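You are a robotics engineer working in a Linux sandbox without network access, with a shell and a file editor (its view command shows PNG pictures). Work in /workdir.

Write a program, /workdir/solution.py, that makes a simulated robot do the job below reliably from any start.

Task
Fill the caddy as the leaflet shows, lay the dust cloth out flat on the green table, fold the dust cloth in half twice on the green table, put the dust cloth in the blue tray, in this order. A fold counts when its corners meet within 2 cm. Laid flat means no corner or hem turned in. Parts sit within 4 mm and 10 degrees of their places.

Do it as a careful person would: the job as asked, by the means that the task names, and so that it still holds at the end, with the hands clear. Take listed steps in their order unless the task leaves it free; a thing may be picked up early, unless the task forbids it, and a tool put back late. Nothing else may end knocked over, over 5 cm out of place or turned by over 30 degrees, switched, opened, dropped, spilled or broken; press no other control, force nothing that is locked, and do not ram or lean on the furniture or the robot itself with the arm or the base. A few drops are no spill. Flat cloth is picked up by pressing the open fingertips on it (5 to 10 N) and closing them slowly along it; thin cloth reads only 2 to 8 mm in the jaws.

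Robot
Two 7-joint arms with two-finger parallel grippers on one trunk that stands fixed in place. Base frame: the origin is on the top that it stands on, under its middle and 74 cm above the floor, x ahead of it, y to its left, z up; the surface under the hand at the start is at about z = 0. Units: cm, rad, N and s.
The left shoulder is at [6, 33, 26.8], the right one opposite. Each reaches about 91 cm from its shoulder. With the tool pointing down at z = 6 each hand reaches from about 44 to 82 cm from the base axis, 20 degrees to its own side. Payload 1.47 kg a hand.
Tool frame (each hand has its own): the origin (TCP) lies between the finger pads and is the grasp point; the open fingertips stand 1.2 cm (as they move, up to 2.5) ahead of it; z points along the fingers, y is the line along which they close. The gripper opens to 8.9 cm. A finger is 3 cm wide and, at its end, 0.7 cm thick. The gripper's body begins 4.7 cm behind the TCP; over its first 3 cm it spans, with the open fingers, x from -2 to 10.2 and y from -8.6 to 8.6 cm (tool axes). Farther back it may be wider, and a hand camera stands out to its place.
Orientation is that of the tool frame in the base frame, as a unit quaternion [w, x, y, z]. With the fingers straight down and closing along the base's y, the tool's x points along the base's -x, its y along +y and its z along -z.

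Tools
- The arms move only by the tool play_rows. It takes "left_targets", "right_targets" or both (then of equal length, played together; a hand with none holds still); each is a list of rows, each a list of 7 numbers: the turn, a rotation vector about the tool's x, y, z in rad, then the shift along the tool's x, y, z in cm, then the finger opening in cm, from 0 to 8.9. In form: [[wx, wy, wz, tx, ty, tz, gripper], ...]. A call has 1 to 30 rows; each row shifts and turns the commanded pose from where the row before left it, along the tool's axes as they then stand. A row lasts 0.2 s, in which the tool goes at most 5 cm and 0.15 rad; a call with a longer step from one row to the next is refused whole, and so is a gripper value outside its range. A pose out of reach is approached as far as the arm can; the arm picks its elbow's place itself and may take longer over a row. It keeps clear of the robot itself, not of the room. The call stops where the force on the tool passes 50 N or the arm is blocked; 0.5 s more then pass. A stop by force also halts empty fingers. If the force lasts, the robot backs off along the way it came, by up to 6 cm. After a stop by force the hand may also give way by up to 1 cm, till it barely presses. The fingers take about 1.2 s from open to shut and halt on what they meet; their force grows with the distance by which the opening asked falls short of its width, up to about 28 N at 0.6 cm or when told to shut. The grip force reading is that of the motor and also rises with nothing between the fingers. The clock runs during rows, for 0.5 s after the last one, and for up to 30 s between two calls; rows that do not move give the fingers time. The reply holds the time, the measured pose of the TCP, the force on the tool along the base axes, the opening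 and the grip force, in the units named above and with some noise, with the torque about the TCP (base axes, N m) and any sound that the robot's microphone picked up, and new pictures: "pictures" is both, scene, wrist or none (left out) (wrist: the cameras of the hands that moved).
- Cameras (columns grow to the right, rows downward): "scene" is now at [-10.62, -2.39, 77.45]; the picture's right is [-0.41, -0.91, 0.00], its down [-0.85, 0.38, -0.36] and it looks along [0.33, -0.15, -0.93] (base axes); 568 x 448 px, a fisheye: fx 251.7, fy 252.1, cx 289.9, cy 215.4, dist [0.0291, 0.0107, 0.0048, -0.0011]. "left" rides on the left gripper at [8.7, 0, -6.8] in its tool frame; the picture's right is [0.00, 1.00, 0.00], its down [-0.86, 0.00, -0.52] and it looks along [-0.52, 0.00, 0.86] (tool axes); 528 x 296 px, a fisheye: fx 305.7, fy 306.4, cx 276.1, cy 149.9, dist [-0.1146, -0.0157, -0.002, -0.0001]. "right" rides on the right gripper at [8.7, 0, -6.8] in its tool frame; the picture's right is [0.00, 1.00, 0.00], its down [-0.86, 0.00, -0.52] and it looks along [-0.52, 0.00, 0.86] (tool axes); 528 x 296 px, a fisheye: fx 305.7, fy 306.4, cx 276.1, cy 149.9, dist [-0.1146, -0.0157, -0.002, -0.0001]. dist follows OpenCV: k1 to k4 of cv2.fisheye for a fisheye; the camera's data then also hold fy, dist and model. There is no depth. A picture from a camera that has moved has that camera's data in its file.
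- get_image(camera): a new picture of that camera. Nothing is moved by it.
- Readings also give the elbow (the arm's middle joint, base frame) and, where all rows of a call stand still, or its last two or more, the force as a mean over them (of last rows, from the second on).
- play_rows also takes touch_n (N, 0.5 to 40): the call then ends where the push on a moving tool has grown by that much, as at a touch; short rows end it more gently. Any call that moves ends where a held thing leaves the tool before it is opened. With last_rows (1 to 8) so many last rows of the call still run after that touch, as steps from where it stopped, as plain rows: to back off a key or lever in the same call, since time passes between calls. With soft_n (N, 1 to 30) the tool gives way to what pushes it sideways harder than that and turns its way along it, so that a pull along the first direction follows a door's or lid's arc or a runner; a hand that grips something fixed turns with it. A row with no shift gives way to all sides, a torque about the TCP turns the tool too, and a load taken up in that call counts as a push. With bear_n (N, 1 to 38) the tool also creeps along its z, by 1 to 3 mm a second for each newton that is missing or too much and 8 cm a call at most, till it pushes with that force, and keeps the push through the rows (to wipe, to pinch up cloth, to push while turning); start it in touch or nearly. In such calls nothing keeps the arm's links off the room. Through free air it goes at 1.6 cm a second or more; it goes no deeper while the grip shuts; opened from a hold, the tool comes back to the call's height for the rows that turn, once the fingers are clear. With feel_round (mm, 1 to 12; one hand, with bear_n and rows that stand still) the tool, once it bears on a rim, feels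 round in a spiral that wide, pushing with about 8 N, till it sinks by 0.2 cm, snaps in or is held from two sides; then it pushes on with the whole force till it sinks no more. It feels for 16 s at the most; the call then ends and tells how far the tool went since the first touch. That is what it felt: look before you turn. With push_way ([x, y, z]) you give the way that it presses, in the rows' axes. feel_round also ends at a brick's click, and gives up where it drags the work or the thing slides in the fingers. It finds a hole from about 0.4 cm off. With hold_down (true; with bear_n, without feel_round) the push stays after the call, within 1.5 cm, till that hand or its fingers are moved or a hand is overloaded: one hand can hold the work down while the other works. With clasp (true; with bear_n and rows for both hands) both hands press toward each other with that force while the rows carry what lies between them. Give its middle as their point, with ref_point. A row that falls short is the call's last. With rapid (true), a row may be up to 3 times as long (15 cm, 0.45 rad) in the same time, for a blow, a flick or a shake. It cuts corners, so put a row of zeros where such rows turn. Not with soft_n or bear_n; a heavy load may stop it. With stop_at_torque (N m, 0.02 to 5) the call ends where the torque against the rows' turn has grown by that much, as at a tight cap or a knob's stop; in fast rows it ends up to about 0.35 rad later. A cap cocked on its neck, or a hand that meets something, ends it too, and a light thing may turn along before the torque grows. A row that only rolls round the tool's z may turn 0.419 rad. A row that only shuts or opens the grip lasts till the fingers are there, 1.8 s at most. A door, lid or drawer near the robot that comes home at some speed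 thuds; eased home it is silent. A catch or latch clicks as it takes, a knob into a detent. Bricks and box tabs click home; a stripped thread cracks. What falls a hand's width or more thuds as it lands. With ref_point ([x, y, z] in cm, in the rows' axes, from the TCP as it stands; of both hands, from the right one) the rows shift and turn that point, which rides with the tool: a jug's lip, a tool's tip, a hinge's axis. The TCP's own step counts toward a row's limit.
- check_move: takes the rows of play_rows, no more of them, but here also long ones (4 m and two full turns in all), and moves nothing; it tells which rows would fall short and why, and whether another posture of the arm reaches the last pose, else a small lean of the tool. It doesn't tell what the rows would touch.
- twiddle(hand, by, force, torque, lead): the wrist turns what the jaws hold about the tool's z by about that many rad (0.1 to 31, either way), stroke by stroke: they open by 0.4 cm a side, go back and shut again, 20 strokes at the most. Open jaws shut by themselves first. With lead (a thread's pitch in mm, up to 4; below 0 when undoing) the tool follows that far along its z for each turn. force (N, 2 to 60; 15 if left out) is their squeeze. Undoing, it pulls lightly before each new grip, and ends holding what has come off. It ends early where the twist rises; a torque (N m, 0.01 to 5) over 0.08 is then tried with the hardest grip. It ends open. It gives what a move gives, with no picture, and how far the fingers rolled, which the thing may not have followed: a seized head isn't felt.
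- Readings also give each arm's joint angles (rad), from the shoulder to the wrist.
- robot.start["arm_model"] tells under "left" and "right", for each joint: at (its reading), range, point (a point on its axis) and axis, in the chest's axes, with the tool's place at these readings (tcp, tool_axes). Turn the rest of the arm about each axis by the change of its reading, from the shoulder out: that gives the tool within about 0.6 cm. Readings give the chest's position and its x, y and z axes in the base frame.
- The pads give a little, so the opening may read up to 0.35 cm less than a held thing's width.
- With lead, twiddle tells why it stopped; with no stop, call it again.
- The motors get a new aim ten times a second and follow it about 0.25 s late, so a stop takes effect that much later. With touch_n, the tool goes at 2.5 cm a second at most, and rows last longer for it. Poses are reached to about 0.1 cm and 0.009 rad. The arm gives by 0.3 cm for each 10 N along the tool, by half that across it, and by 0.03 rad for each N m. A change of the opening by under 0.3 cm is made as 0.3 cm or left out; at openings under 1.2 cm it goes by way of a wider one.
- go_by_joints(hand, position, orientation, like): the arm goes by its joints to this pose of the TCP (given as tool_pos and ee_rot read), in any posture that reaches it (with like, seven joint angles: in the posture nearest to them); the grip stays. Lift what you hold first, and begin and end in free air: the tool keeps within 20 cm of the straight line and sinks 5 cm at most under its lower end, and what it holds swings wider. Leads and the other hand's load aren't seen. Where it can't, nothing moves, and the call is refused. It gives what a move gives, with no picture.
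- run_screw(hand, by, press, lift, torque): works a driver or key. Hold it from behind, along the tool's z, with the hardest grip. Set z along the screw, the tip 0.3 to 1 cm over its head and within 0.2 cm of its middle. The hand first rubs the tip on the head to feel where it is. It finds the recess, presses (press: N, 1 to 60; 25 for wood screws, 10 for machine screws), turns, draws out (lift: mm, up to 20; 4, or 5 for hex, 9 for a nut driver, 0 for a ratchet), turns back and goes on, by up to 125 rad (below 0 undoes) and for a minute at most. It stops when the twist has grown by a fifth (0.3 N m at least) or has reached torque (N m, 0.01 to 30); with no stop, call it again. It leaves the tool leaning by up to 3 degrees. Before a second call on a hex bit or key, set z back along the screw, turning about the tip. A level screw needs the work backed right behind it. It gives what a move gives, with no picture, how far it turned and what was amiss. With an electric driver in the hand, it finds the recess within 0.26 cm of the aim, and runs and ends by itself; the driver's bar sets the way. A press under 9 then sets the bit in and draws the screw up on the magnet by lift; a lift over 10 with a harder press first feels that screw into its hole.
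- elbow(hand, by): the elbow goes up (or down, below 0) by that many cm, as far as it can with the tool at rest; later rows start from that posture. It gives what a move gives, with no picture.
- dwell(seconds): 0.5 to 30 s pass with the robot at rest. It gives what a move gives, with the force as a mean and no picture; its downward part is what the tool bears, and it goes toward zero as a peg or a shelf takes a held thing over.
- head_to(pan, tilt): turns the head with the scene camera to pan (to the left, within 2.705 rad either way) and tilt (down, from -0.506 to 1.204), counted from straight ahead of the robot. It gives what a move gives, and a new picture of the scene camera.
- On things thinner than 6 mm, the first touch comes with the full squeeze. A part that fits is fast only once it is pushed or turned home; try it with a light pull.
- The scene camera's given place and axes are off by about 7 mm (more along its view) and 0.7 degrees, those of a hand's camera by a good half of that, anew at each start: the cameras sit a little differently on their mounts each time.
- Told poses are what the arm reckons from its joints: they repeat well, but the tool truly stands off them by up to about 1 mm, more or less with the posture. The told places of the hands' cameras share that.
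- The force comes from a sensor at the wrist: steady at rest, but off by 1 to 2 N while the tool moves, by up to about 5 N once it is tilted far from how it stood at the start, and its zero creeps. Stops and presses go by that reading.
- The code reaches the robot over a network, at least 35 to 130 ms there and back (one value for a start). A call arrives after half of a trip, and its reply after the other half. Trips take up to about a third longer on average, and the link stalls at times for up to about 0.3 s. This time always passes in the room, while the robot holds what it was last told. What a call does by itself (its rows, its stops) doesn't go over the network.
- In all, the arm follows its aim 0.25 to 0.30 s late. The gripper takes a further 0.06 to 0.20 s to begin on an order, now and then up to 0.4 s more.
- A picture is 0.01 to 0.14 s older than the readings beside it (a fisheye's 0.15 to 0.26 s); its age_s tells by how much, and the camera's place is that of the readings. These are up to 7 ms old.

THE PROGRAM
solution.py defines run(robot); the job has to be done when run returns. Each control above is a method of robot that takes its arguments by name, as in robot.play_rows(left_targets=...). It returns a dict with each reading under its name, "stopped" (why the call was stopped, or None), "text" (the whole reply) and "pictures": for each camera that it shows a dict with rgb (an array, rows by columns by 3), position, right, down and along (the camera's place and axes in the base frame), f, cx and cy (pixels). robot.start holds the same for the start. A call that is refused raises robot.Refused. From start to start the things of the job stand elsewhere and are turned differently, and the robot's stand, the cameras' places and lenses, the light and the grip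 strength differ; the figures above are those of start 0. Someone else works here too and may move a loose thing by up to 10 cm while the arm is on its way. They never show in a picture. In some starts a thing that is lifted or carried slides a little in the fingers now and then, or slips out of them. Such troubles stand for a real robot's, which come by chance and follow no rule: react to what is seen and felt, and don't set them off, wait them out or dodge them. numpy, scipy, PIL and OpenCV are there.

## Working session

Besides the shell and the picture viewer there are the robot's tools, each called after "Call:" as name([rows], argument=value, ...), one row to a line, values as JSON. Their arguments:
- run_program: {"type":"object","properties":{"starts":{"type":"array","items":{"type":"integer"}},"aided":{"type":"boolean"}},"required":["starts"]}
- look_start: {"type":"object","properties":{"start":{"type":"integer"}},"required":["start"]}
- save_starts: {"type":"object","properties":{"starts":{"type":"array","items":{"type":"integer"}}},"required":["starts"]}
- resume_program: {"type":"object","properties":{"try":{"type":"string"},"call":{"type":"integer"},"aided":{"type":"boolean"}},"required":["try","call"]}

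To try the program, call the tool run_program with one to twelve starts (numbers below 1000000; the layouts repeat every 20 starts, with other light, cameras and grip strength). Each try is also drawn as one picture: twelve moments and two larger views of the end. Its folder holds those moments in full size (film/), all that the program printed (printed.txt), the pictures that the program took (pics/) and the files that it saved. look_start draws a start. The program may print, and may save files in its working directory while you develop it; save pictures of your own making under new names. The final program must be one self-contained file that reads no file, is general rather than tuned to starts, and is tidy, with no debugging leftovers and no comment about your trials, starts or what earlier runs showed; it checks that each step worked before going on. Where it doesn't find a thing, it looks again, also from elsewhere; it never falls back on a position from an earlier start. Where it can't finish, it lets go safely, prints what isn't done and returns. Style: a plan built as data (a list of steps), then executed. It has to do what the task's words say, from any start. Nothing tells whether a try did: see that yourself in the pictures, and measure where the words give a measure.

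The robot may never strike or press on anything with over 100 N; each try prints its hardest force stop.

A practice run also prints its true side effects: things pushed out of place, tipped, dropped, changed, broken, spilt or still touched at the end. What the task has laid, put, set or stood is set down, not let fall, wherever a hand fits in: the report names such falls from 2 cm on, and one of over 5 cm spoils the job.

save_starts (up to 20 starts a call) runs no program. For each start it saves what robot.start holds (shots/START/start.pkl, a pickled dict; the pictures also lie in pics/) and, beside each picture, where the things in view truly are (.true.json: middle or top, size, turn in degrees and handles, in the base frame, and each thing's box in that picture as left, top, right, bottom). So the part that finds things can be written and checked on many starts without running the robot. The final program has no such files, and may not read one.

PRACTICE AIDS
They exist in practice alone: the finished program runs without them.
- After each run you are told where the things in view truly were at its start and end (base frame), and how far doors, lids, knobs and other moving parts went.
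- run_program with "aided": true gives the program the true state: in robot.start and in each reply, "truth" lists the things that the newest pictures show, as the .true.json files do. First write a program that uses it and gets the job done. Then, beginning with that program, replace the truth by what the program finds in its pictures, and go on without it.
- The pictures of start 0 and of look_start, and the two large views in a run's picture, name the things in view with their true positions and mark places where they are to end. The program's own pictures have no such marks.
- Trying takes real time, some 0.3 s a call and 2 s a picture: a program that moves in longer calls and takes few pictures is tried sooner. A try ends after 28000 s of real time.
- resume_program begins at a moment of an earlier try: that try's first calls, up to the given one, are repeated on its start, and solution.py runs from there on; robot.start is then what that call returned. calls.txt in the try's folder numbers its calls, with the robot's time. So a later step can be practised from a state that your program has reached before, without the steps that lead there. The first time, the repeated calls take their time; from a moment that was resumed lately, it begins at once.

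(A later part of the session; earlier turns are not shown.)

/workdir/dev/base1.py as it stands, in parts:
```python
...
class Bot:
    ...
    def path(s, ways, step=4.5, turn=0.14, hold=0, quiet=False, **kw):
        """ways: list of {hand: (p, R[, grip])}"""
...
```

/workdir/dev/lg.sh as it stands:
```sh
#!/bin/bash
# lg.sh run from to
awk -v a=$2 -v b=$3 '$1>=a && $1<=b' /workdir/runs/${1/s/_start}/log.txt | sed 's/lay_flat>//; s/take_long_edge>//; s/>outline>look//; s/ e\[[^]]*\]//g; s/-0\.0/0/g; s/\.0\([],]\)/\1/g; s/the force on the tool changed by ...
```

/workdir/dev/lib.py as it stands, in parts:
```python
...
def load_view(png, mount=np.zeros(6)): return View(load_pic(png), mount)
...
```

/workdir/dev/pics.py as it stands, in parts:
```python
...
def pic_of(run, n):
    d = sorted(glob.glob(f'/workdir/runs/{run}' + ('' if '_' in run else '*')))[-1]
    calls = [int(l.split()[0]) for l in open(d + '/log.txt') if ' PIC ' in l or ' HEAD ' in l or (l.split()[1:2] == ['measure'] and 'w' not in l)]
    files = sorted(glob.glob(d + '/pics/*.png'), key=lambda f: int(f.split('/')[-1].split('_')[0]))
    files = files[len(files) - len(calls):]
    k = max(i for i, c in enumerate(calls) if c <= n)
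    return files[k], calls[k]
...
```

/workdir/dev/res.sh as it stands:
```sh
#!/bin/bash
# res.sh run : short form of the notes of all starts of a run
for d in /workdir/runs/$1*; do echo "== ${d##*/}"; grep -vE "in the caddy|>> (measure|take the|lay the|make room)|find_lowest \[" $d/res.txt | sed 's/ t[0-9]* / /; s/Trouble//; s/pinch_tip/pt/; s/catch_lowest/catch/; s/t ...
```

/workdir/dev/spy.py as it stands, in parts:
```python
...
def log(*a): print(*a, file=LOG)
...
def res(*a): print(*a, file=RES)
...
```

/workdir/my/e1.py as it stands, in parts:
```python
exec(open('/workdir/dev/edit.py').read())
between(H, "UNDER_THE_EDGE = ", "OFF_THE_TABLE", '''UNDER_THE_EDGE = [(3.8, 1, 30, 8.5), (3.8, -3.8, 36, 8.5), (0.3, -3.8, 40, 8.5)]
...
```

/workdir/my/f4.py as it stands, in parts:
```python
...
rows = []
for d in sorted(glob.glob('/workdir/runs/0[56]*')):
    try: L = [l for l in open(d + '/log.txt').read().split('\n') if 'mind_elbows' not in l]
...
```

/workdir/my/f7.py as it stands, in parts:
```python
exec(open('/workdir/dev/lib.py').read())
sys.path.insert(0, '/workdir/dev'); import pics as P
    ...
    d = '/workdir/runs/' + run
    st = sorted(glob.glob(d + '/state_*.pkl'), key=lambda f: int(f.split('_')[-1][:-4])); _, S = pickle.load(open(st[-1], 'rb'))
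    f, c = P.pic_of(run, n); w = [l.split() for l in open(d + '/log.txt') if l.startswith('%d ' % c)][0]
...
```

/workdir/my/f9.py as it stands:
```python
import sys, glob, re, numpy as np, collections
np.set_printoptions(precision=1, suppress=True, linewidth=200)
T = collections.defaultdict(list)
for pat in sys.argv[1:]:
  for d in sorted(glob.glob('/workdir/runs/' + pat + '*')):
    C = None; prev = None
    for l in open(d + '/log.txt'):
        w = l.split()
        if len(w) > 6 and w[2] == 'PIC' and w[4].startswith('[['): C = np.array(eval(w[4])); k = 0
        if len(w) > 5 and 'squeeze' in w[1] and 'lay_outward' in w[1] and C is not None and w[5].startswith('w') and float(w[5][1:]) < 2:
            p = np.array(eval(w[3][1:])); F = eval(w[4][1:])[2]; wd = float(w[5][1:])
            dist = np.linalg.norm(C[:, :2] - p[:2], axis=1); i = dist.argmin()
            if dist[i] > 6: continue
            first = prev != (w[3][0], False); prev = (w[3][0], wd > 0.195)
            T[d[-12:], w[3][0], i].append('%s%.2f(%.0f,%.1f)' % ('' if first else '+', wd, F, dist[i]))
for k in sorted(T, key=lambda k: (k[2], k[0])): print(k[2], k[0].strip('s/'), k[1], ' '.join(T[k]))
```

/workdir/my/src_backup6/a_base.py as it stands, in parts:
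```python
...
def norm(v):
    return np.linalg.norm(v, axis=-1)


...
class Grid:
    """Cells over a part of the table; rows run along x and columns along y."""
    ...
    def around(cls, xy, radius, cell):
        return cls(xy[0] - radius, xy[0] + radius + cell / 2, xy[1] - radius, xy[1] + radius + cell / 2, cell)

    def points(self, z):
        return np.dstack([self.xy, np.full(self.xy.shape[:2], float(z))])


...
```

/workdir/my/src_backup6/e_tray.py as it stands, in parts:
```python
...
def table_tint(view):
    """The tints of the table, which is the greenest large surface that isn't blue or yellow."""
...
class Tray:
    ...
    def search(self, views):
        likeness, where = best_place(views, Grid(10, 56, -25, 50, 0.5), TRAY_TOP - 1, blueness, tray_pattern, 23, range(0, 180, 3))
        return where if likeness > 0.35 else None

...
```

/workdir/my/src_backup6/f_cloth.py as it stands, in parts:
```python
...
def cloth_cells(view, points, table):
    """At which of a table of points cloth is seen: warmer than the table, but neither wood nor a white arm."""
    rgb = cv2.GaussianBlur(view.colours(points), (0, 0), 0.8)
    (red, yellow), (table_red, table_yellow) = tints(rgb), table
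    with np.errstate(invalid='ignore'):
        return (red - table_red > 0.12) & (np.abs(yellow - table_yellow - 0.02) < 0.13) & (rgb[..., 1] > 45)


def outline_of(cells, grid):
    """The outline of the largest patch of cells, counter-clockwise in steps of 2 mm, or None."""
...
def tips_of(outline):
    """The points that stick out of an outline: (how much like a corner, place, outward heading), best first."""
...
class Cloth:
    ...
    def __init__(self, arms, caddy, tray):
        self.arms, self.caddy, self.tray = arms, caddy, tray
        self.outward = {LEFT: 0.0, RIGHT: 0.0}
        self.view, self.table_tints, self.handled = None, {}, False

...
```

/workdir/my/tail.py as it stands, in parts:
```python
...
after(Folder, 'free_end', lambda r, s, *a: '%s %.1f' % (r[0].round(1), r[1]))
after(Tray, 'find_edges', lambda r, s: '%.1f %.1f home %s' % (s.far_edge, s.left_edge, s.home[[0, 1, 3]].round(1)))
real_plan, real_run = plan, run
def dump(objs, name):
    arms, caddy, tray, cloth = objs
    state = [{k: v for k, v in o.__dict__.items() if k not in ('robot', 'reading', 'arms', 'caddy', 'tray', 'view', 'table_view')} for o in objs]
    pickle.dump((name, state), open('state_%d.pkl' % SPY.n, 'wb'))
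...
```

```bash
cd /workdir; python3 my/f9.py 066; dev/res.sh 066 | sed 's/ M \(ok\|NO\) mid \[[^]]*\] way [^ ]*/ \1/; s/ w \[[^]]*\]//g; s/n[0-9]* catch . w [0-9.]* | //g; s/n[0-9]* pt . ok w [0-9.]* | //g; s/n[0-9]* find_edges[^|]*| //; s/stretch ok/s/g' | grep -v '>>' | sed '/ x 4[0-9]/s/ T \[.*//' | cut -c1-230 | awk '{printf "%s%s", (/^==|!!/?"\n":" "), $0} END{print ""}'
```

```text
0 066_start115 l 0.31(7,4.0) 0.28(7,5.1) 0.31(7,4.0)
0 066_start118 l 0.24(8,3.4)
1 066_start86 r 0.29(7,4.0) 0.85(7,5.0)
1 066_start86 l 0.29(8,5.3) 0.20(8,6.0) 0.29(9,3.7) 0.23(8,3.7) 0.23(9,3.9) 0.29(8,3.9) 0.23(9,4.7) 0.29(8,4.5) 0.23(8,3.9) 0.23(8,5.3) 0.32(9,5.4) 0.23(8,3.8)
1 066_start104 r 0.16(8,3.9) +0.28(8,5.0) 0.28(8,4.9) 0.21(8,3.8)
1 066_start104 l 0.23(7,3.8) 0.28(7,3.7)
1 066_start112 r 0.29(9,4.0) 0.29(8,4.8) 0.33(8,4.2) 0.23(7,3.9)
1 066_start113 r 0.29(7,2.8) 0.29(7,4.3) 0.26(7,3.9)
1 066_start115 l 0.28(7,3.6)
1 066_start118 r 0.29(7,4.1) 0.29(7,5.0) 0.29(6,4.0) 0.24(6,3.7)
2 066_start86 l 0.29(8,4.1) 0.68(8,5.1)
2 066_start86 r 0.29(7,5.0) 0.36(6,4.0) 0.00(6,3.4) +0.32(6,4.0) 0.00(7,3.5) +0.36(6,4.0) 0.36(7,3.6) 0.29(7,3.5) 0.32(7,3.6) 0.95(7,3.6) 0.23(7,3.7) 0.72(6,3.6) 0.29(6,3.7) 0.79(6,3.6)
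2 066_start104 l 0.28(7,4.0) 0.28(7,5.0) 0.28(7,3.9)
2 066_start104 r 0.32(6,4.0) 0.00(8,3.6) +0.32(7,3.9)
2 066_start112 l 0.29(7,4.0) 0.68(7,5.0) 0.29(7,3.9) 0.29(8,3.7)
2 066_start113 l 0.29(7,4.1) 0.29(7,5.0) 0.29(7,4.0)
2 066_start115 r 0.31(8,4.0)
2 066_start118 l 0.29(8,4.0) 0.79(8,5.0) 0.29(7,3.6) 0.24(8,3.4)
3 066_start115 r 0.00(8,4.0) +0.28(7,5.1) 0.28(8,5.0) 0.36(8,4.4)
3 066_start118 r 0.29(6,3.7)

== 066_start104 n107 s 51.8 | n115 covered NO | n122 s 39.8 |  n129 NO 30.1 x 44.1 flaw 2.4 n130 FLAT inward z [0.1 0.2 0.1 0.1] diag FL 48.7 FR 54.8 far 45.6 near 41.2 | n154 s 38.1 |  n171 ok 30.8 x 44.8 flaw 0.8 n172 FLAT (3.9, 90) z [0.4 0.3 0.1 0.1] diag FL 54.7 FR 55.2 far 45.5 near 44.5 | n189 s 39.1 |  n206 ok 30.9 x 44.6 flaw 0.4 n207 FLAT (4.9, 45) z [0.3 0.3 0.1 0.1] diag FL 54.7 FR 55.1 far 45.2 near 44.8 | n223 stretch NO 39.1 | 
n223 !! ('the hands do not hold a long edge of the cloth') @ lay_flat>lay_outward n287 s 52.0 | n296 covered ok | n316 s 52.1 | n324 covered ok | n345 s 51.9 | n353 covered ok | n374 s 51.8 | n384 covered NO | n391 s 37.5 |  n399 NO 15.9 x 47.3 flaw 8.3 n400 FLAT inward z [0.1 1.5 0.1 1.5] diag FL 54.4 FR 40.1 far 54.4 near 40.1 | 
n402 !! ('the cloth has not come open') @ lay_flat>lay_outward n464 s 51.8 | n472 covered NO | n486 s 38.0 |  n493 NO 29.6 x 37.5 flaw 1.7 T [28.0, 30.4, 41.7, 32.6, 50.4, 43.5] open 0.82 top 2.4 n494 FLAT inward z [0.1 0.1 0.6 1.9] diag FL 50.4 FR 43.5 far 32.6 near 41.7 | 
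n496 !! ('the cloth has not come open') @ lay_flat>lay_outward n532 lowest? z32 | n593 s 51.9 | n601 covered ok | n621 s 51.8 | n629 covered NO | n636 s 39.5 |  n644 NO 30.2 x 44.0 flaw 2.7 n645 FLAT inward z [0.1 0.1 0.1 0.2] diag FL 54.0 FR 47.8 far 45.0 near 39.7 | n662 s 36.9 |  n678 NO 30.5 x 43.3 flaw 2.3 n679 FLAT (3.9, 90) z [0.1 0.1 0.1 0.3] diag FL 52.1 FR 53.9 far 45.2 near 43.5 | n703 s 37.1 |  n720 ok 30.8 x 44.6 flaw 0.6 n721 FLAT (3.6, 0) z [0.1 0.1 0.1 0.5] diag FL 54.1 FR 54.9 far 44.8 near 44.3 |  n724 ok 30.9 x 44.6 flaw 0.6 n736 ok 31.0 x 22.0 flaw 0.3 T [31.5, 31.2, 0.6, 0.9, 32.0, 30.7] open 0.52 top 1.1 n747 grip_at_edge [0.32, 0.32] | n752 free_end [49.9 -1. ] -0.7 |  n758 ok 15.4 x 21.9 flaw 0.5 T [0.9, 1.3, 0.6, 1.1, 1.1, 0.7] open 0.26 top 2.6 n782 grip_at_edge [0.44, 0.55] |  n790 ok 21.6 x 14.7 flaw 0.3 T [0.8, 1.1, 0.4, 1.5, 1.2, 1.0] open 0.26 top 2.3
== 066_start112 n104 s 52.0 | n112 covered NO | n119 s 38.5 |  n127 NO 30.3 x 44.0 flaw 1.5 n128 FLAT inward z [0.5 0.1 0.1 0.1] diag FL 52.9 FR 55.1 far 45.6 near 43.0 | n145 s 38.7 |  n161 ok 31.1 x 44.5 flaw 0.5 n162 FLAT (3.9, 90) z [0.7 0.6 0.1 0.1] diag FL 54.8 FR 55.2 far 45.6 near 44.8 | n179 s 38.2 |  n196 ok 31.1 x 44.6 flaw 0.4 n197 FLAT (4.9, 45) z [0.7 0.1 0.1 0.1] diag FL 54.5 FR 55.3 far 44.8 near 45.3 | n213 s 36.7 |  n229 NO 30.9 x 41.9 flaw 2.9 n230 FLAT (3.9, 90) z [0.5 0.1 0.1 0.1] diag FL 54.0 FR 50.6 far 45.4 near 43.3 | n247 s 37.8 |  n263 ok 31.1 x 44.9 flaw 0.6 n264 FLAT (3.6, 0) z [0.2 0.1 0.1 0.1] diag FL 54.5 FR 55.2 far 44.7 near 45.3 |  n267 ok 31.2 x 44.9 flaw 0.6 n277 ok 31.0 x 22.2 flaw 0.4 T [31.2, 31.5, 0.7, 0.3, 31.3, 31.4] open 0.52 top 1.1 n288 grip_at_edge [0.29, 0.29] | n293 free_end [50.1 -0.6] -0.6 |  n299 ok 15.6 x 22.1 flaw 0.3 T [1.1, 0.9, 0.7, 0.4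, 1.1, 0.8] open 0.26 top 1.8 n326 grip_at_edge [0.48, 0.56] |  n334 ok 21.7 x 14.8 flaw 0.3 T [0.8, 0.7, 0.7, 0.4, 1.1, 0.5] open 0.27 top 2.1
== 066_start113 n81 lowest? z29 | n117 s 51.9 | n126 covered NO | n133 s 38.9 |  n140 NO 26.5 x 38.3 flaw 10.3 T [28.9, 24.8, 43.4, 38.2, 54.0, 19.0] open 0.66 top 2.7 n141 FLAT inward z [0.1 0.1 0.1 0.1] diag FL 43.4 FR 54.0 far 54.0 near 43.4 | 
n143 !! ('the cloth has not come open') @ lay_flat>lay_outward n181 lowest? z34 | n217 s 52.0 | n225 covered NO | n232 s 39.8 |  n240 NO 29.9 x 42.6 flaw 2.0 n241 FLAT inward z [0.1 2.4 0.1 1.4] diag FL 54.4 FR 48.6 far 43.8 near 41.4 | n258 s 36.9 |  n274 ok 30.9 x 44.4 flaw 0.6 n275 FLAT (3.9, 90) z [0.1 1.6 0.1 0.4] diag FL 55.4 FR 53.8 far 45.1 near 44.6 | n292 s 38.6 |  n309 ok 30.9 x 44.8 flaw 0.3 n310 FLAT (4.9, 45) z [0.1 1.7 0.1 0.3] diag FL 55.7 FR 54.2 far 44.8 near 45.5 | n327 s 37.6 |  n344 ok 30.8 x 44.4 flaw 0.4 n345 FLAT (3.9, 90) z [0.3 1.3 0.1 0.3] diag FL 55.6 FR 54.1 far 45.2 near 45.0 |  n348 ok 30.8 x 44.5 flaw 0.3 n359 ok 31.1 x 22.0 flaw 0.3 T [31.3, 31.4, 1.6, 0.6, 31.9, 30.8] open 0.52 top 1.5 n370 grip_at_edge [0.32, 0.29] | n375 free_end [50.1 -0.2] -0.4 |  n381 ok 15.6 x 21.9 flaw 0.4 T [1.8, 0.9, 1.6, 0.5, 0.7, 1.5] open 0.26 top 1.8 n416 grip_at_edge [0.45, 0.48] |  n424 ok 21.5 x 14.9 flaw 0.7 T [1.8, 0.6, 1.6, 0.6, 0.8, 1.5] open 0.26 top 2.5
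== 066_start115 n103 s 52.0 | n112 covered NO | n119 s 39.9 |  n127 NO 23.6 x 39.3 flaw 11.7 T [23.1, 30.7, 30.7, 42.8, 52.2, 22.5] open 0.55 top 4.0 n128 FLAT inward z [0.1 0.1 0.1 0.1] diag FL 52.2 FR 42.8 far 52.2 near 42.8 | 
n130 !! ('the cloth has not come open') @ lay_flat>lay_outward n192 s 52.1 | n200 covered NO | n207 s 40.0 |  n215 NO 21.6 x 40.4 flaw 11.1 n216 FLAT inward z [1.3 0.6 0.1 0.6] diag FL 47.0 FR 42.7 far 47.0 near 42.7 | 
n218 !! ('the cloth has not come open') @ lay_flat>lay_outward n253 lowest? z37 | n287 s 51.2 | n296 covered NO | n303 s 39.9 |  n311 NO 30.3 x 44.2 flaw 2.5 n312 FLAT inward z [0.2 0.1 0.7 0.1] diag FL 48.2 FR 54.7 far 44.6 near 39.9 | n336 s 37.2 |  n352 ok 30.9 x 44.3 flaw 0.7 n353 FLAT (3.9, 90) z [0.1 0.2 0.7 0.1] diag FL 54.5 FR 54.6 far 45.2 near 44.0 | n369 s 39.0 |  n385 ok 31.0 x 44.7 flaw 0.4 n386 FLAT (4.9, 45) z [0.1 0.1 0.7 0.1] diag FL 55.0 FR 55.0 far 45.2 near 44.9 | n403 s 36.6 |  n419 ok 31.1 x 44.7 flaw 0.5 n420 FLAT (3.9, 90) z [0.1 0.1 0.7 0.2] diag FL 54.9 FR 55.1 far 45.7 near 44.6 |  n423 ok 31.1 x 44.7 flaw 0.5 n435 NO 31.3 x 22.0 flaw 1.0 T [31.7, 31.6, 1.0, 0.8, 32.3, 31.0] open 0.52 top 2.2
n435 !! ('the edges of the cloth do not meet') @ fold_once>inspect n470 lowest? z31 | n479 lowest? z32 | n513 stretch NO 36.6 | n532 s 52.0 | n540 covered NO | n547 s 39.0 |  n555 NO 30.1 x 43.4 flaw 2.1 n556 FLAT inward z [0.1 0.2 0.1 0.4] diag FL 51.3 FR 54.0 far 45.5 near 43.1 | n573 s 39.2 |  n590 ok 30.8 x 44.9 flaw 0.8 n591 FLAT (3.6, 0) z [0.1 0.2 0.1 1. ] diag FL 53.4 FR 55.2 far 44.5 near 44.4 |  n594 ok 30.8 x 45.0 flaw 0.7 n605 ok 31.3 x 22.2 flaw 0.5 T [31.6, 30.8, 0.7, 1.7, 32.0, 30.4] open 0.52 top 1.2 n615 grip_at_edge [0.36, 0.39] | n620 free_end [50.6 -0.5] -0.2 |  n626 ok 15.6 x 22.0 flaw 0.5 T [1.3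, 1.1, 0.3, 1.0, 1.4, 0.8] open 0.27 top 2.7 n650 grip_at_edge [0.45, 0.64] |  n658 ok 21.5 x 14.8 flaw 0.6 T [1.2, 1.1, 0.4, 1.4, 1.5, 0.7] open 0.26 top 3.0
== 066_start118 n116 s 51.8 | n125 covered NO | n132 s 40.5 |  n140 NO 30.2 x 43.6 flaw 1.5 n141 FLAT inward z [0.1 0.1 0.3 0.1] diag FL 52.1 FR 54.3 far 45.5 near 43.5 | n158 s 37.0 |  n174 NO 30.9 x 44.5 flaw 1.6 n175 FLAT (3.9, 90) z [0.2 0.1 0.1 0.7] diag FL 54.6 FR 50.8 far 45.6 near 41.5 | n192 s 39.0 |  n209 ok 31.0 x 44.7 flaw 0.4 n210 FLAT (4.9, 45) z [0.8 0.3 0.1 0.5] diag FL 54.6 FR 55.0 far 45.0 near 44.9 | n227 s 37.2 |  n244 NO 30.9 x 44.8 flaw 1.3 n245 FLAT (3.9, 90) z [1.  0.3 0.1 0.6] diag FL 54.7 FR 52.3 far 45.4 near 43.0 | n262 s 39.1 |  n278 NO 31.0 x 44.9 flaw 1.2 n279 FLAT (3.6, 0) z [0.6 0.1 0.1 0.5] diag FL 54.6 FR 52.1 far 44.7 near 43.2 | 
n279 !! ('not flat') @ lay_flat n315 lowest? z36 | n349 s 50.3 | n358 covered NO | n365 s 39.4 |  n372 NO 30.5 x 44.4 flaw 1.1 n373 FLAT inward z [0.8 0.1 0.1 0.4] diag FL 53.1 FR 54.7 far 45.2 near 43.7 | n390 s 37.6 |  n407 ok 31.0 x 44.8 flaw 0.6 n408 FLAT (3.6, 0) z [0.1 0.1 0.1 0.2] diag FL 54.4 FR 54.5 far 44.6 near 44.7 |  n411 ok 31.1 x 44.9 flaw 0.6 n421 ok 31.0 x 22.1 flaw 0.6 T [31.1, 31.0, 0.6, 0.5, 31.2, 30.9] open 0.52 top 1.0 n432 grip_at_edge [0.33, 0.33] | n437 free_end [50.7 -1. ] -1.1 |  n443 ok 15.3 x 22.1 flaw 0.5 T [0.5, 0.7, 0.6, 0.4, 0.5, 0.5] open 0.26 top 1.7 n470 grip_at_edge [0.44, 0.48] |  n478 ok 21.8 x 14.5 flaw 0.4 T [0.4, 1.1, 0.8, 0.6, 0.8, 1.0] open 0.26 top 2.5
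== 066_start86 n103 lowest? z20 | n118 s 51.3 | n127 covered NO | n134 s 40.8 |  n142 NO 29.9 x 44.2 flaw 1.4 n143 FLAT inward z [0.1 0.1 0.1 0.1] diag FL 52.8 FR 52.8 far 45.4 near 42.6 | n160 s 36.9 |  n177 NO 28.9 x 43.4 flaw 1.7 n178 FLAT (3.9, 90) z [0.3 0.1 0.1 0.9] diag FL 51.1 FR 51.8 far 45.7 near 41.4 | n194 stretch NO 36.9 | 
n194 !! ('the hands do not hold a long edge of the cloth') @ lay_flat>lay_outward n232 lowest? z30 | n266 s 52.0 | n275 covered NO | n282 s 40.1 |  n290 NO 30.2 x 43.9 flaw 2.0 n291 FLAT inward z [0.1 0.1 0.1 0.1] diag FL 52.2 FR 54.6 far 45.1 near 43.4 | n308 s 39.2 |  n324 NO 30.7 x 44.9 flaw 2.4 n325 FLAT (4.9, 45) z [-0.7  0.3  0.1  0.1] diag FL 54.5 FR 55.2 far 44.9 near 45.3 | n342 s 36.6 |  n359 NO 30.8 x 44.0 flaw 2.0 n360 FLAT (3.9, 90) z [0.1 0.8 0.1 0.1] diag FL 49.8 FR 51.6 far 45.3 near 39.4 | n384 s 37.7 |  n401 NO 30.5 x 41.6 flaw 1.9 n402 FLAT (3.6, 0) z [0.1 0.1 0.1 0.1] diag FL 47.3 FR 50.3 far 45.1 near 36.5 | n426 s 37.3 |  n442 NO 30.7 x 44.0 flaw 1.7 n443 FLAT (3.6, 0) z [0.4 0.1 0.1 0.1] diag FL 49.5 FR 52.0 far 44.9 near 39.7 | 
n443 !! ('not flat') @ lay_flat n479 lowest? z32 | n514 s 52.1 | n523 covered NO | n530 s 38.6 |  n538 NO 29.5 x 42.5 flaw 3.0 n539 FLAT inward z [0.1 0.3 0.6 0.1] diag FL 49.0 FR 52.8 far 44.8 near 42.1 | n556 s 38.2 |  n572 NO 29.8 x 44.9 flaw 5.2 n573 FLAT (3.6, 0) z [-5.2  0.7  0.1  0.1] diag FL 49.2 FR 54.9 far 43.4 near 45.0 | n590 s 38.1 |  n608 NO 30.5 x 44.8 flaw 1.6 n609 FLAT (3.6, 0) z [-0.1  0.1  0.1  0.1] diag FL 53.8 FR 54.8 far 44.0 near 45.3 | n626 s 38.5 |  n643 NO 30.5 x 44.6 flaw 1.4 n644 FLAT (3.6, 0) z [0.1 0.1 0.1 0.1] diag FL 53.9 FR 54.9 far 44.7 near 44.5 | n661 s 38.1 |  n677 NO 30.9 x 44.9 flaw 1.2 n678 FLAT (3.6, 0) z [0.1 0.1 0.1 0.1] diag FL 54.2 FR 55.2 far 44.7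 near 45.2 | 
n678 !! ('not flat') @ lay_flat n714 lowest? z32 | n749 s 51.7 | n758 covered NO | n765 s 38.4 |  n773 NO 28.3 x 42.2 flaw 5.2 n774 FLAT inward z [0.1 0.1 1.9 0.1] diag FL 45.5 FR 51.5 far 45.2 near 40.2 | n791 s 38.0 |  n808 NO 30.6 x 44.8 flaw 2.4 n809 FLAT (3.6, 0) z [-0.8  0.1  0.1  0.1] diag FL 53.7 FR 54.8 far 44.7 near 44.1 | n826 s 39.2 |  n842 NO 30.4 x 44.8 flaw 1.9 n843 FLAT (3.6, 0) z [-0.7  0.1  0.1  0.1] diag FL 53.9 FR 54.7 far 44.4 near 44.8 | n860 s 38.1 |  n877 NO 28.4 x 44.6 flaw 2.2 n878 FLAT (3.6, 0) z [0.1 0.1 0.1 0.1] diag FL 53.2 FR 50.9 far 44.5 near 44.0 | n894 stretch NO 38.1 | 
n894 !! ('the hands do not hold a long edge of the cloth') @ lay_flat>lay_outward
```

```bash
cd /workdir && grep -E "smooth.*PIC|is_flat.*PIC" runs/066_start86/log.txt | awk '{print $1, ($2 ~ /smooth/ ? "pre " : "post"), $5, $6, $7}' | head -40; python3 dev/pics.py 1.0 3 066s86:168,177,315,324,350,359,392,401,433,442,563,572 > /dev/null; dev/lg.sh 066s86 193 194 200;  dev/lg.sh 066s104 222 223 200; dev/lg.sh 066s86 316 322 170; dev/lg.sh 066s86 564 570 170
```

```text
142 post [[15.0,-30.9,0.1],[45.5,-30.8,0.1],[41.9,14.5,0.1],[14.1,11.7,0.1]] 0.96 2.0
168 pre  [[30.6,-28.7,0.2],[49.6,-28.3,-5.5],[55.4,10.7,-3.5],[28.9,14.5,0.1]] 0.72 3.9
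177 post [[14.6,-27.2,0.9],[41.6,-31.6,0.1],[44.9,14.0,0.3],[17.3,14.1,0.1]] 0.91 2.9
290 post [[14.2,13.3,0.1],[43.9,13.9,0.1],[45.9,-31.2,0.1],[15.9,-30.1,0.1]] 0.96 1.3
315 pre  [[29.5,16.9,0.1],[50.0,13.4,-10.9],[49.9,-30.4,-8.0],[27.0,-27.5,0.1]] 0.73 1.3
324 post [[19.9,15.3,0.1],[50.9,11.6,-0.7],[46.4,-33.1,0.3],[15.5,-29.8,0.1]] 1.0 0.8
349 pre  [[30.5,15.7,0.1],[49.9,13.5,-9.2],[50.5,-29.1,-5.0],[28.2,-23.3,0.1]] 0.75 1.9
359 post [[19.1,13.2,0.1],[47.0,14.1,0.1],[45.4,-31.2,0.8],[17.8,-26.2,0.1]] 0.97 1.8
392 pre  [[27.6,13.6,0.1],[49.0,13.6,-5.7],[50.3,-29.6,-5.0],[31.0,-22.0,0.1]] 0.72 2.8
401 post [[20.0,12.1,0.1],[47.4,13.6,0.1],[45.2,-31.4,0.1],[19.2,-24.4,0.1]] 0.92 2.2
433 pre  [[29.2,15.8,0.1],[50.2,14.1,-4.5],[49.9,-28.9,-5.1],[28.9,-23.2,0.1]] 0.74 2.6
442 post [[20.2,13.3,0.1],[47.9,13.8,0.4],[47.2,-31.1,0.1],[19.1,-26.4,0.1]] 0.97 1.8
538 post [[16.9,13.2,0.6],[40.9,13.8,0.1],[46.3,-30.7,0.3],[16.8,-28.9,0.1]] 0.89 3.7
563 pre  [[24.1,15.0,0.1],[48.9,14.1,-5.5],[49.7,-28.9,-7.5],[26.5,-28.7,0.1]] 0.81 1.5
572 post [[25.1,14.8,0.1],[49.4,6.0,-5.2],[44.1,-36.7,0.7],[15.3,-29.1,0.1]] 0.97 1.4
597 pre  [[35.2,19.0,0.1],[48.5,11.0,-15.3],[49.6,-30.6,-7.8],[27.8,-24.8,0.1]] 0.63 1.2
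608 post [[19.0,15.4,0.1],[50.0,12.1,-0.1],[46.8,-31.8,0.1],[16.2,-29.8,0.1]] 1.0 1.1
634 pre  [[25.5,14.9,0.1],[48.4,13.2,-7.3],[49.1,-30.0,-7.3],[26.1,-29.8,0.1]] 0.77 1.0
643 post [[18.2,14.9,0.1],[49.5,12.6,0.1],[46.7,-32.0,0.1],[15.9,-29.5,0.1]] 1.0 1.0
668 pre  [[26.3,16.5,0.1],[49.2,13.8,-5.4],[49.5,-29.4,-7.5],[26.2,-28.7,0.1]] 0.77 1.8
677 post [[18.0,15.5,0.1],[49.2,12.9,0.1],[46.6,-31.7,0.1],[15.6,-29.6,0.1]] 1.0 0.8
773 post [[16.7,13.0,1.9],[35.6,14.2,0.1],[45.0,-30.0,0.1],[16.7,-27.2,0.1]] 0.83 2.9
799 pre  [[24.1,14.7,0.1],[48.8,14.2,-5.5],[49.1,-28.3,-7.6],[26.1,-28.9,0.1]] 0.82 1.1
808 post [[19.7,14.9,0.1],[50.5,11.6,-0.8],[46.4,-32.9,0.1],[15.4,-29.0,0.1]] 1.0 0.8
833 pre  [[27.5,16.3,0.1],[48.9,12.9,-8.6],[49.4,-29.5,-6.9],[25.3,-28.2,0.1]] 0.77 0.8
842 post [[19.7,15.2,0.1],[50.5,11.9,-0.7],[46.9,-32.3,0.1],[15.9,-29.4,0.1]] 1.0 0.7
868 pre  [[34.2,16.4,0.1],[48.3,13.3,-9.1],[49.2,-29.0,-6.8],[25.4,-26.6,0.1]] 0.69 3.0
877 post [[20.4,14.1,0.1],[44.5,15.4,0.1],[47.4,-29.0,0.1],[16.3,-29.7,0.1]] 0.93 2.9
193 attempt>lay_outward>pinch_tip>squeeze t407 r[38.6,-27.6,2.7,264.5,0.2,-0.3] F[-2,-0.4,6.8] w0.85 
194 attempt>lay_outward>stretch t408 l[41.4,10.3,9.7,91.1,-0.1,-0.1] F[0.3,0,0.4] w0.32 r[38.5,-27.7,9.8,264.6,0.1,-0.2] F[-0.2,-0.1,-1.1] w0.0  the held thing left the tool; the command
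222 attempt>lay_outward>pinch_tip>squeeze t472 r[50.2,-26.3,2.6,138.8,0.6,0.3] F[-0.9,0.8,7.7] w0.21 
223 attempt>lay_outward>stretch t473 l[49.5,12.1,10.3,226.2,0.3,0] F[0.1,-0.6,-0.7] w0.28 r[50,-26.3,10.3,138.7,0.4,0.2] F[-0.3,0.3,-0.2] w0.0  the held thing left the tool; the command
316 attempt>smooth t675 l[31.7,14.4,18.6,135.2,0.1,-0.3] F[0.4,-0.5,1.6] w8.87 
317 attempt>smooth>drag t679 l[31.8,14.4,5,135.3,0,0.4] F[0.8,-0.6,1.4] w0.0 r[29.1,-25,5,224.9,0,-0.1] F[-0.6,0,-1.4] w0.0 
318 attempt>smooth>drag t680 l[31.7,14.4,3.2,134.8,0.2,-0.2] F[0.7,-0.6,1.3] w0.0 r[29.2,-25.1,3.2,224.8,0,-0.1] F[-1,0,-1.4] w0.0 
319 attempt>smooth>drag t681 l[31.8,14.4,3,134.8,0.2,-0.2] F[0.8,-0.5,1.2] w0.0 r[29.3,-25.1,2.6,224.8,0,-0.1] F[-0.9,0,-0.2] w0.0 
320 attempt>smooth>drag t687 l[17.9,12.4,2.6,134.7,0.3,-0.1] F[2.3,-0.4,4.6] w0.0 r[18.8,-26.7,2.9,225.3,-18.4,-8.8] F[0.2,0.6,1.5] w0.0 
321 attempt>smooth>drag t689 l[17.8,12.5,13.9,135.2,-0.1,0] F[0.9,-0.8,1.1] w0.0 r[18.6,-26.8,13.9,225.2,-18.5,-8.8] F[-0.2,0.3,-1.6] w0.0 
322 attempt>is_flat>aside t692 r[30.1,-48,32,155,0,0.1] F[-0.4,0.2,-1.3] w0.0 
564 attempt>smooth t1232 l[26.2,12.7,18.6,135.1,-0.1,0] F[0.2,-0.4,1.2] w8.87 
565 attempt>smooth>drag t1236 l[26.4,12.6,5,135.1,-0.2,0.2] F[0.2,-0.5,1.7] w0.0 r[28.5,-26.4,4.9,225.2,0.2,-0.2] F[-0.4,0.9,-0.7] w0.0 
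566 attempt>smooth>drag t1237 l[26.3,12.7,3.2,135.2,0.4,0.1] F[-0.7,-0.3,2] w0.0 r[28.6,-26.3,3.2,225.2,0.2,-0.2] F[-0.7,0.5,-0.6] w0.0 
567 attempt>smooth>drag t1238 l[26.4,12.7,3.2,135.2,0.4,0.1] F[-0.2,-0.5,1.9] w0.0 r[28.7,-26.3,2.8,225.2,0.3,-0.1] F[-0.6,0.4,-0.4] w0.0 
568 attempt>smooth>drag t1243 l[17.7,12.1,2.4,134.6,0.1,-0.4] F[2.2,-0.1,4.3] w0.0 r[18.7,-26.4,2.8,224.6,-18.1,-8.8] F[0.3,0.9,1.9] w0.0 
569 attempt>smooth>drag t1244 l[17.7,12.2,13.9,134.7,-0.1,-0.5] F[0,-0.3,1.5] w0.0 r[18.7,-26.4,13.9,224.6,-18.1,-8.8] F[-0.8,0.4,-0.9] w0.0 
570 attempt>is_flat>aside t1248 r[30.2,-47.9,32,155,-0.5,-0.3] F[-0.7,0.4,-0.7] w0.0 
```

View /workdir/my/a.png

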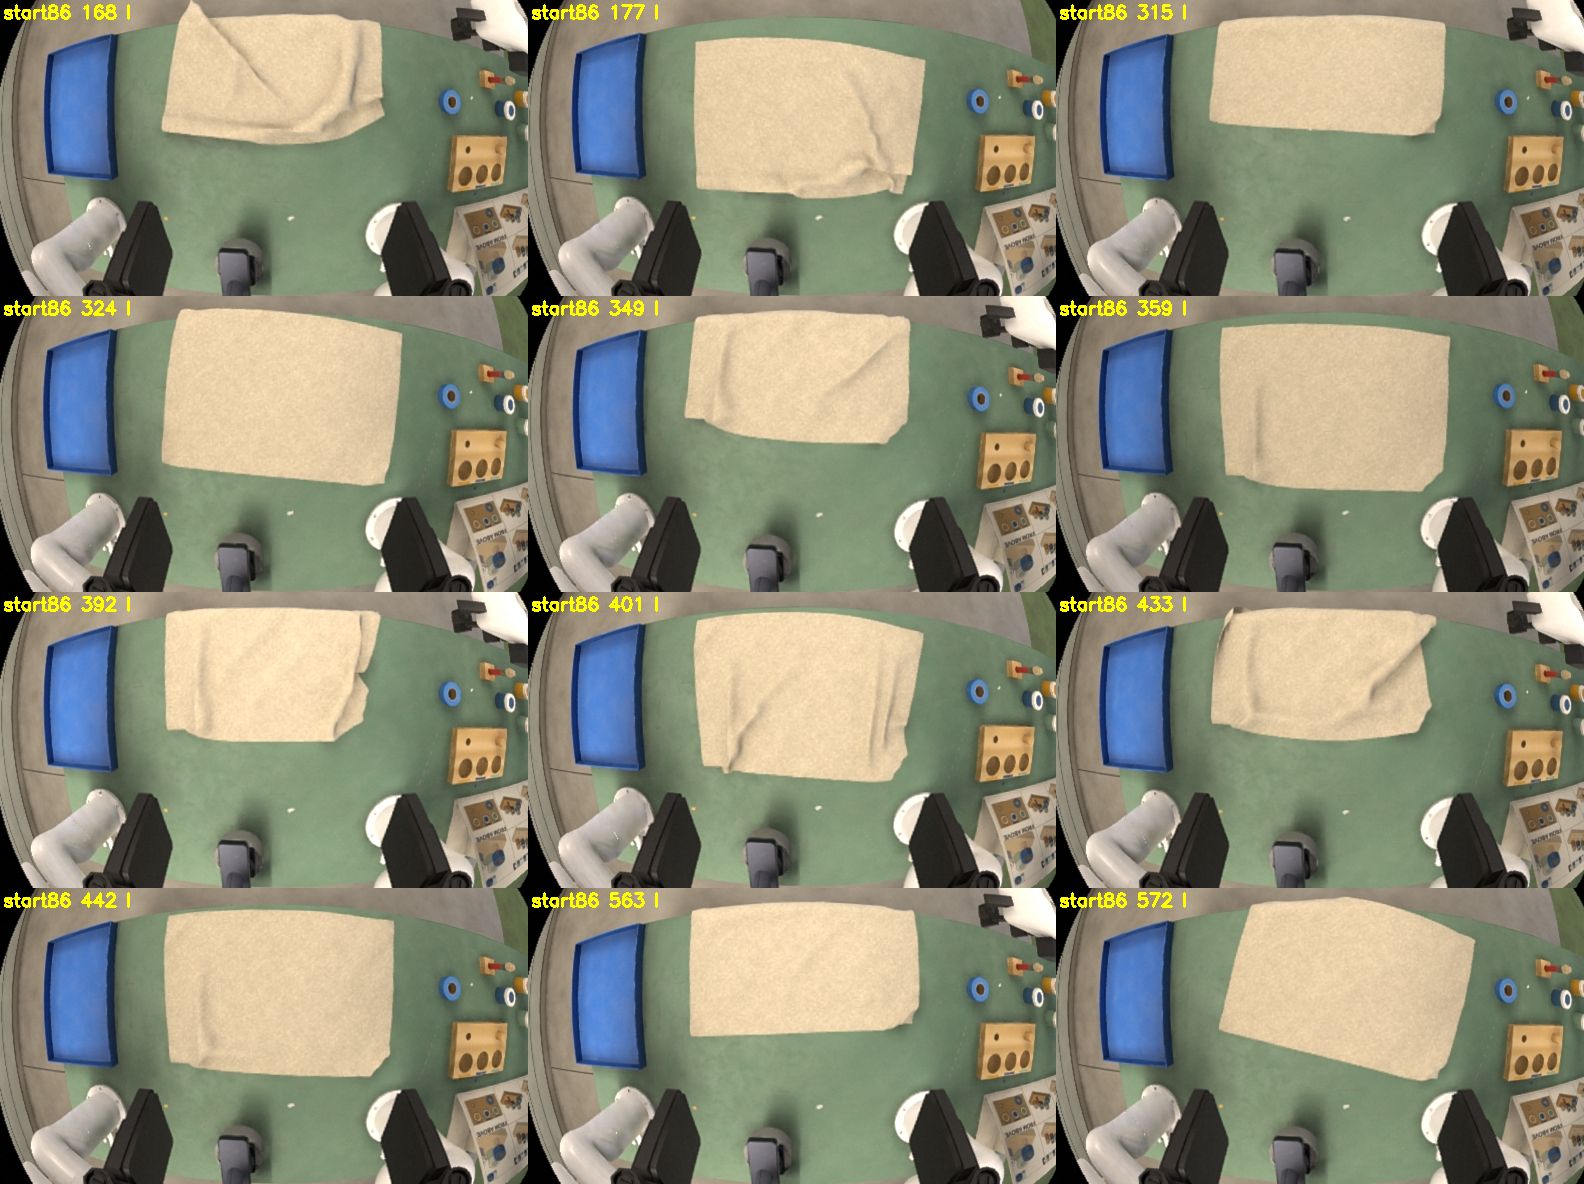

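```bash
cd /workdir && python3 - <<'E'
import re,glob
for r in ('064','065','066'):
  for d in sorted(glob.glob('/workdir/runs/%s*'%r)):
    L=open(d+'/log.txt').read().split('\n'); R=open(d+'/res.txt').read().split('\n')
    out=[]
    for i,l in enumerate(R):
        if 'covered False' in l:
            n=int(l.split()[0][1:]); nxt=[x for x in R[i+1:i+5] if 'measures' in x]
            if nxt:
                op=float(re.search(r'open ([0-9.]+)',nxt[0]).group(1))
                ov=[int(x.split()[0]) for x in L if 'change_over>overview' in x and int(x.split()[0])<n][-1]
                out.append((ov,n,op))
    print(d[-12:],out)
E
```

```text
064_start101 [(162, 167, 0.9)]
064_start104 [(163, 168, 0.62), (257, 262, 0.96)]
064_start106 [(115, 120, 0.96), (316, 321, 0.86)]
064_start107 [(151, 156, 0.97), (262, 267, 0.58), (381, 386, 0.98)]
064_start110 [(109, 114, 0.97)]
064_start116 [(109, 114, 0.99)]
065_start101 [(109, 114, 0.66), (205, 210, 0.97)]
065_start104 [(108, 113, 0.56), (212, 217, 0.97), (401, 406, 0.97)]
065_start106 [(138, 143, 0.89)]
065_start110 [(143, 148, 0.99)]
/065_start66 [(115, 120, 0.96)]
/065_start86 [(152, 157, 0.44), (310, 315, 0.99), (476, 481, 0.87)]
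066_start104 [(110, 115, 0.96), (379, 384, 0.46), (467, 472, 0.82), (624, 629, 0.95)]
066_start112 [(107, 112, 0.97)]
066_start113 [(121, 126, 0.66), (220, 225, 0.92)]
066_start115 [(107, 112, 0.55), (195, 200, 0.43), (291, 296, 0.97), (535, 540, 0.94)]
066_start118 [(120, 125, 0.95), (353, 358, 0.98)]
/066_start86 [(122, 127, 0.96), (270, 275, 0.96), (518, 523, 0.89), (753, 758, 0.83)]
```

```bash
cd /workdir && python3 dev/pics.py 0.75 4 064s104:168 064s107:267 065s101:114 065s104:113 065s86:157 066s104:384 066s113:126 066s115:112,200 066s112:112 066s118:125 066s115:296 064s110:114 066s104:115 066s86:127 065s66:120 >/dev/null; for x in 064_start104:163 064_start107:262 065_start101:109 065_start104:108 065_start86:152 066_start104:379 066_start113:121 066_start115:107 066_start115:195 066_start112:107 066_start118:120 066_start115:291 064_start110:109; do grep "^${x#*:} " runs/${x%:*}/log.txt | awk -v x=$x '{print x, $5,$6,$7}'; done
```

```text
064_start104:163 [[49.1,-34.7,3.6],[28.3,-15.3,0.1],[48.9,20.2,4.5],[32.5,4.2,0.3]] 0.52 9.3
064_start107:262 [[33.9,3.4,0.1],[49.1,23.2,7.2],[29.6,-14.7,0.1],[48.6,-33.5,7.3]] 0.43 9.9
065_start101:109 [[33.8,-17.0,0.1],[48.8,-36.2,5.8],[38.5,-7.0,0.2],[49.0,19.8,2.8]] 0.34 9.5
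065_start104:108 [[34.2,-16.6,0.1],[47.9,-33.8,0.6],[39.3,-4.5,2.8],[48.8,20.2,6.2]] 0.32 8.5
065_start86:152 [[20.6,-16.3,0.1],[43.3,-34.4,4.6],[28.9,4.5,0.1],[43.9,21.1,4.3]] 0.51 7.6
066_start104:379 [[49.0,20.4,6.7],[30.2,-0.5,1.2],[49.0,-36.2,5.7],[29.2,-16.1,0.6]] 0.47 8.9
066_start113:121 [[49.1,-35.2,7.3],[29.2,-16.7,0.1],[49.0,20.6,7.9],[34.0,3.7,0.1]] 0.45 9.5
066_start115:107 [[48.8,-36.6,5.2],[37.7,-18.9,0.1],[49.0,18.9,5.1],[30.0,3.5,0.1]] 0.41 10.2
066_start115:195 [[29.2,-14.3,0.4],[49.0,-34.9,6.1],[28.9,-1.2,0.1],[49.5,20.7,4.1]] 0.51 8.6
066_start112:107 [[33.1,-12.6,0.1],[48.9,-31.3,7.5],[28.9,6.8,0.1],[48.9,25.8,7.1]] 0.45 10.1
066_start118:120 [[29.1,-15.0,0.9],[49.3,-34.7,6.0],[32.7,1.0,0.1],[49.1,21.0,8.9]] 0.46 10.0
066_start115:291 [[33.6,-2.9,0.1],[48.8,19.7,6.1],[27.8,-18.1,0.1],[49.3,-36.7,6.1]] 0.48 9.6
064_start110:109 [[30.3,-10.5,0.1],[49.8,-29.0,5.7],[29.8,7.5,0.1],[49.0,27.2,6.8]] 0.46 9.0
```

View /workdir/my/a.png

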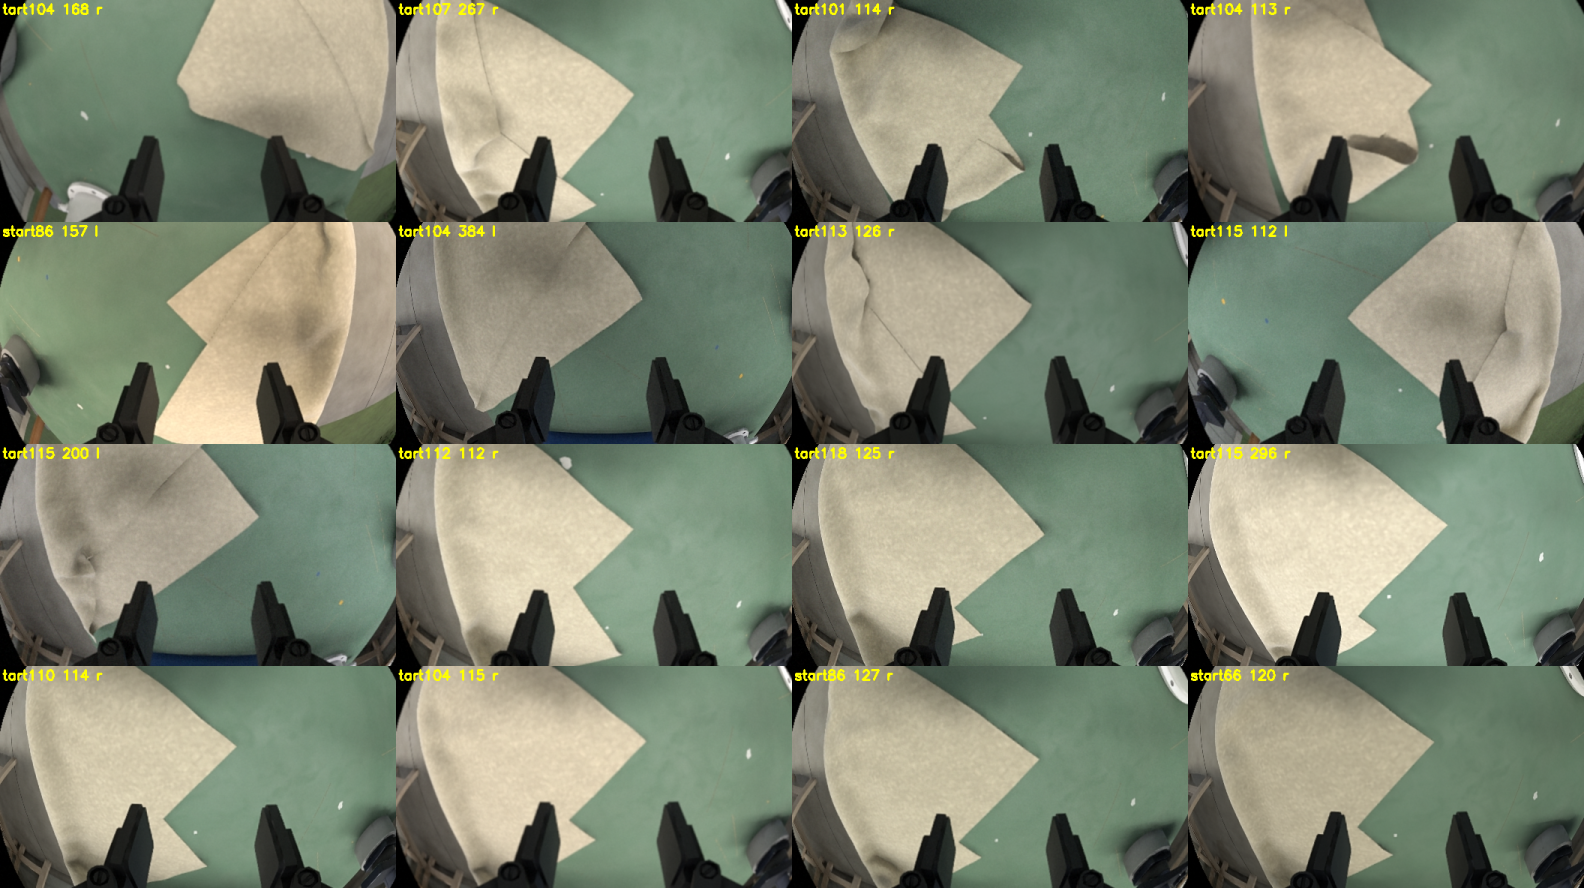

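```bash
cd /workdir && cat dev/lib.py dev/pics.py | head -60; cat > my/c1.py <<'E'
exec(open('/workdir/dev/lib.py').read())
sys.path.insert(0, '/workdir/dev'); import pics as P
import re
D = []
for d in sorted(glob.glob('/workdir/runs/0[56]*')):
    try: L = open(d + '/log.txt').read().split('\n'); R = open(d + '/res.txt').read().split('\n')
    except Exception: continue
    st = sorted(glob.glob(d + '/state_*.pkl'), key=lambda f: int(f.split('_')[-1][:-4]))
    if not st: continue
    _, S = pickle.load(open(st[-1], 'rb'))
    for i, l in enumerate(R):
        if ' covered ' not in l: continue
        n = int(l.split()[0][1:]); old = 'True' in l
        nxt = [x for x in R[i + 1:i + 5] if 'measures' in x and 'open' in x]
        op = float(re.search(r'open ([0-9.]+)', nxt[0]).group(1)) if nxt and not old and not any('covered' in x or 'catch' in x for x in R[i+1:R.index(nxt[0])]) else None
        try: f, c = P.pic_of(d.split('/')[-1], n)
        except Exception as e: print(d, n, e); continue
        w = [x.split() for x in L if x.startswith('%d ' % c)][0]; cam = w[3]
        hw = [x.split() for x in L if x.startswith('%d ' % (c - 1))][0]; p = np.array(eval(hw[3][1:]))
        v = load_view(f, S[0]['mount'][cam]); tint = S[3]['table_tints'].get(cam) or table_tint(v); edge = S[2]['far_edge']
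        if edge is None: edge = float([x for x in R if 'find_edges' in x][0].split()[3])
        g = Grid.around(p[:2], 16, 0.12); o = outline_of(cloth_cells(v, g.points(0.3), tint) & (g.xy[..., 0] < edge - .6), g)
        t = min(tips_of(o), key=lambda t: norm(t[1] - p[:2]))
        D.append(dict(name='%ss%s:%d' % (d.split('/')[-1][:3], d.split('start')[1], c), old=old, op=op, view=v, tint=tint, edge=edge, tip=t[1], out=t[2], cam=cam))
pickle.dump([{**x, 'view': x['view'].__dict__} for x in D], open('my/covered.pkl', 'wb')); print(len(D), sum(x['old'] for x in D), [(x['op']) for x in D if not x['old']])
E
python3 my/c1.py
```

```text
import glob, json, pickle, time, sys
for f in sorted(glob.glob('/workdir/src/*.py')): exec(compile(open(f).read(), f, 'exec'))
np.set_printoptions(precision=2, suppress=True, linewidth=160)
def load_pic(png):
    d = json.load(open(png[:-4] + '.json')); d['rgb'] = cv2.imread(png)[..., ::-1].copy(); return d
def load_view(png, mount=np.zeros(6)): return View(load_pic(png), mount)
def save(name, im): cv2.imwrite('/workdir/my/' + name, np.nan_to_num(im).clip(0, 255).astype(np.uint8)[..., ::-1] if im.ndim == 3 else np.nan_to_num(im).clip(0,255).astype(np.uint8))
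# pics.py scale cols run:n,n,.. ... : montage of the pictures taken at (or last before) these calls -> my/a.png
import sys, glob, cv2, numpy as np
def pic_of(run, n):
    d = sorted(glob.glob(f'/workdir/runs/{run}' + ('' if '_' in run else '*')))[-1]
    calls = [int(l.split()[0]) for l in open(d + '/log.txt') if ' PIC ' in l or ' HEAD ' in l or (l.split()[1:2] == ['measure'] and 'w' not in l)]
    files = sorted(glob.glob(d + '/pics/*.png'), key=lambda f: int(f.split('/')[-1].split('_')[0]))
    files = files[len(files) - len(calls):]
    k = max(i for i, c in enumerate(calls) if c <= n)
    return files[k], calls[k]
def montage(ims, cols, scale=1, out='/workdir/my/a.png'):
    ims = [cv2.resize(i, None, fx=scale, fy=scale, interpolation=cv2.INTER_AREA) for i in ims]
    h, w = max(i.shape[0] for i in ims), max(i.shape[1] for i in ims)
    ims = [np.pad(i, ((0, h - i.shape[0]), (0, w - i.shape[1]), (0, 0))) for i in ims]
    while len(ims) % cols and len(ims) > cols: ims.append(ims[0] * 0)
    cv2.imwrite(out, np.vstack([np.hstack(ims[i:i + cols]) for i in range(0, len(ims), cols)]))
def label(im, t): cv2.putText(im, t, (3, 18), 0, .6, (0, 255, 255), 2); return im
def wanted(args): return [(a.split(':')[0].replace('s', '_start'), int(n)) for a in args for n in a.split(':')[1].split(',')]
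if __name__ == '__main__':
    ims = []
    for run, n in wanted(sys.argv[3:]):
        f, c = pic_of(run, n); im = cv2.imread(f)
        if 'scene' in f: im = im[40:336, 20:548]
        ims.append(label(im.copy(), f'{run[-7:]} {c} {f.split("_")[-1][0]}'))
    montage(ims, int(sys.argv[2]), float(sys.argv[1]))Traceback (most recent call last):
  File "/workdir/my/c1.py", line 10, in <module>
    _, S = pickle.load(open(st[-1], 'rb'))
           ~~~~~~~~~~~^^^^^^^^^^^^^^^^^^^^
EOFError: Ran out of input
```

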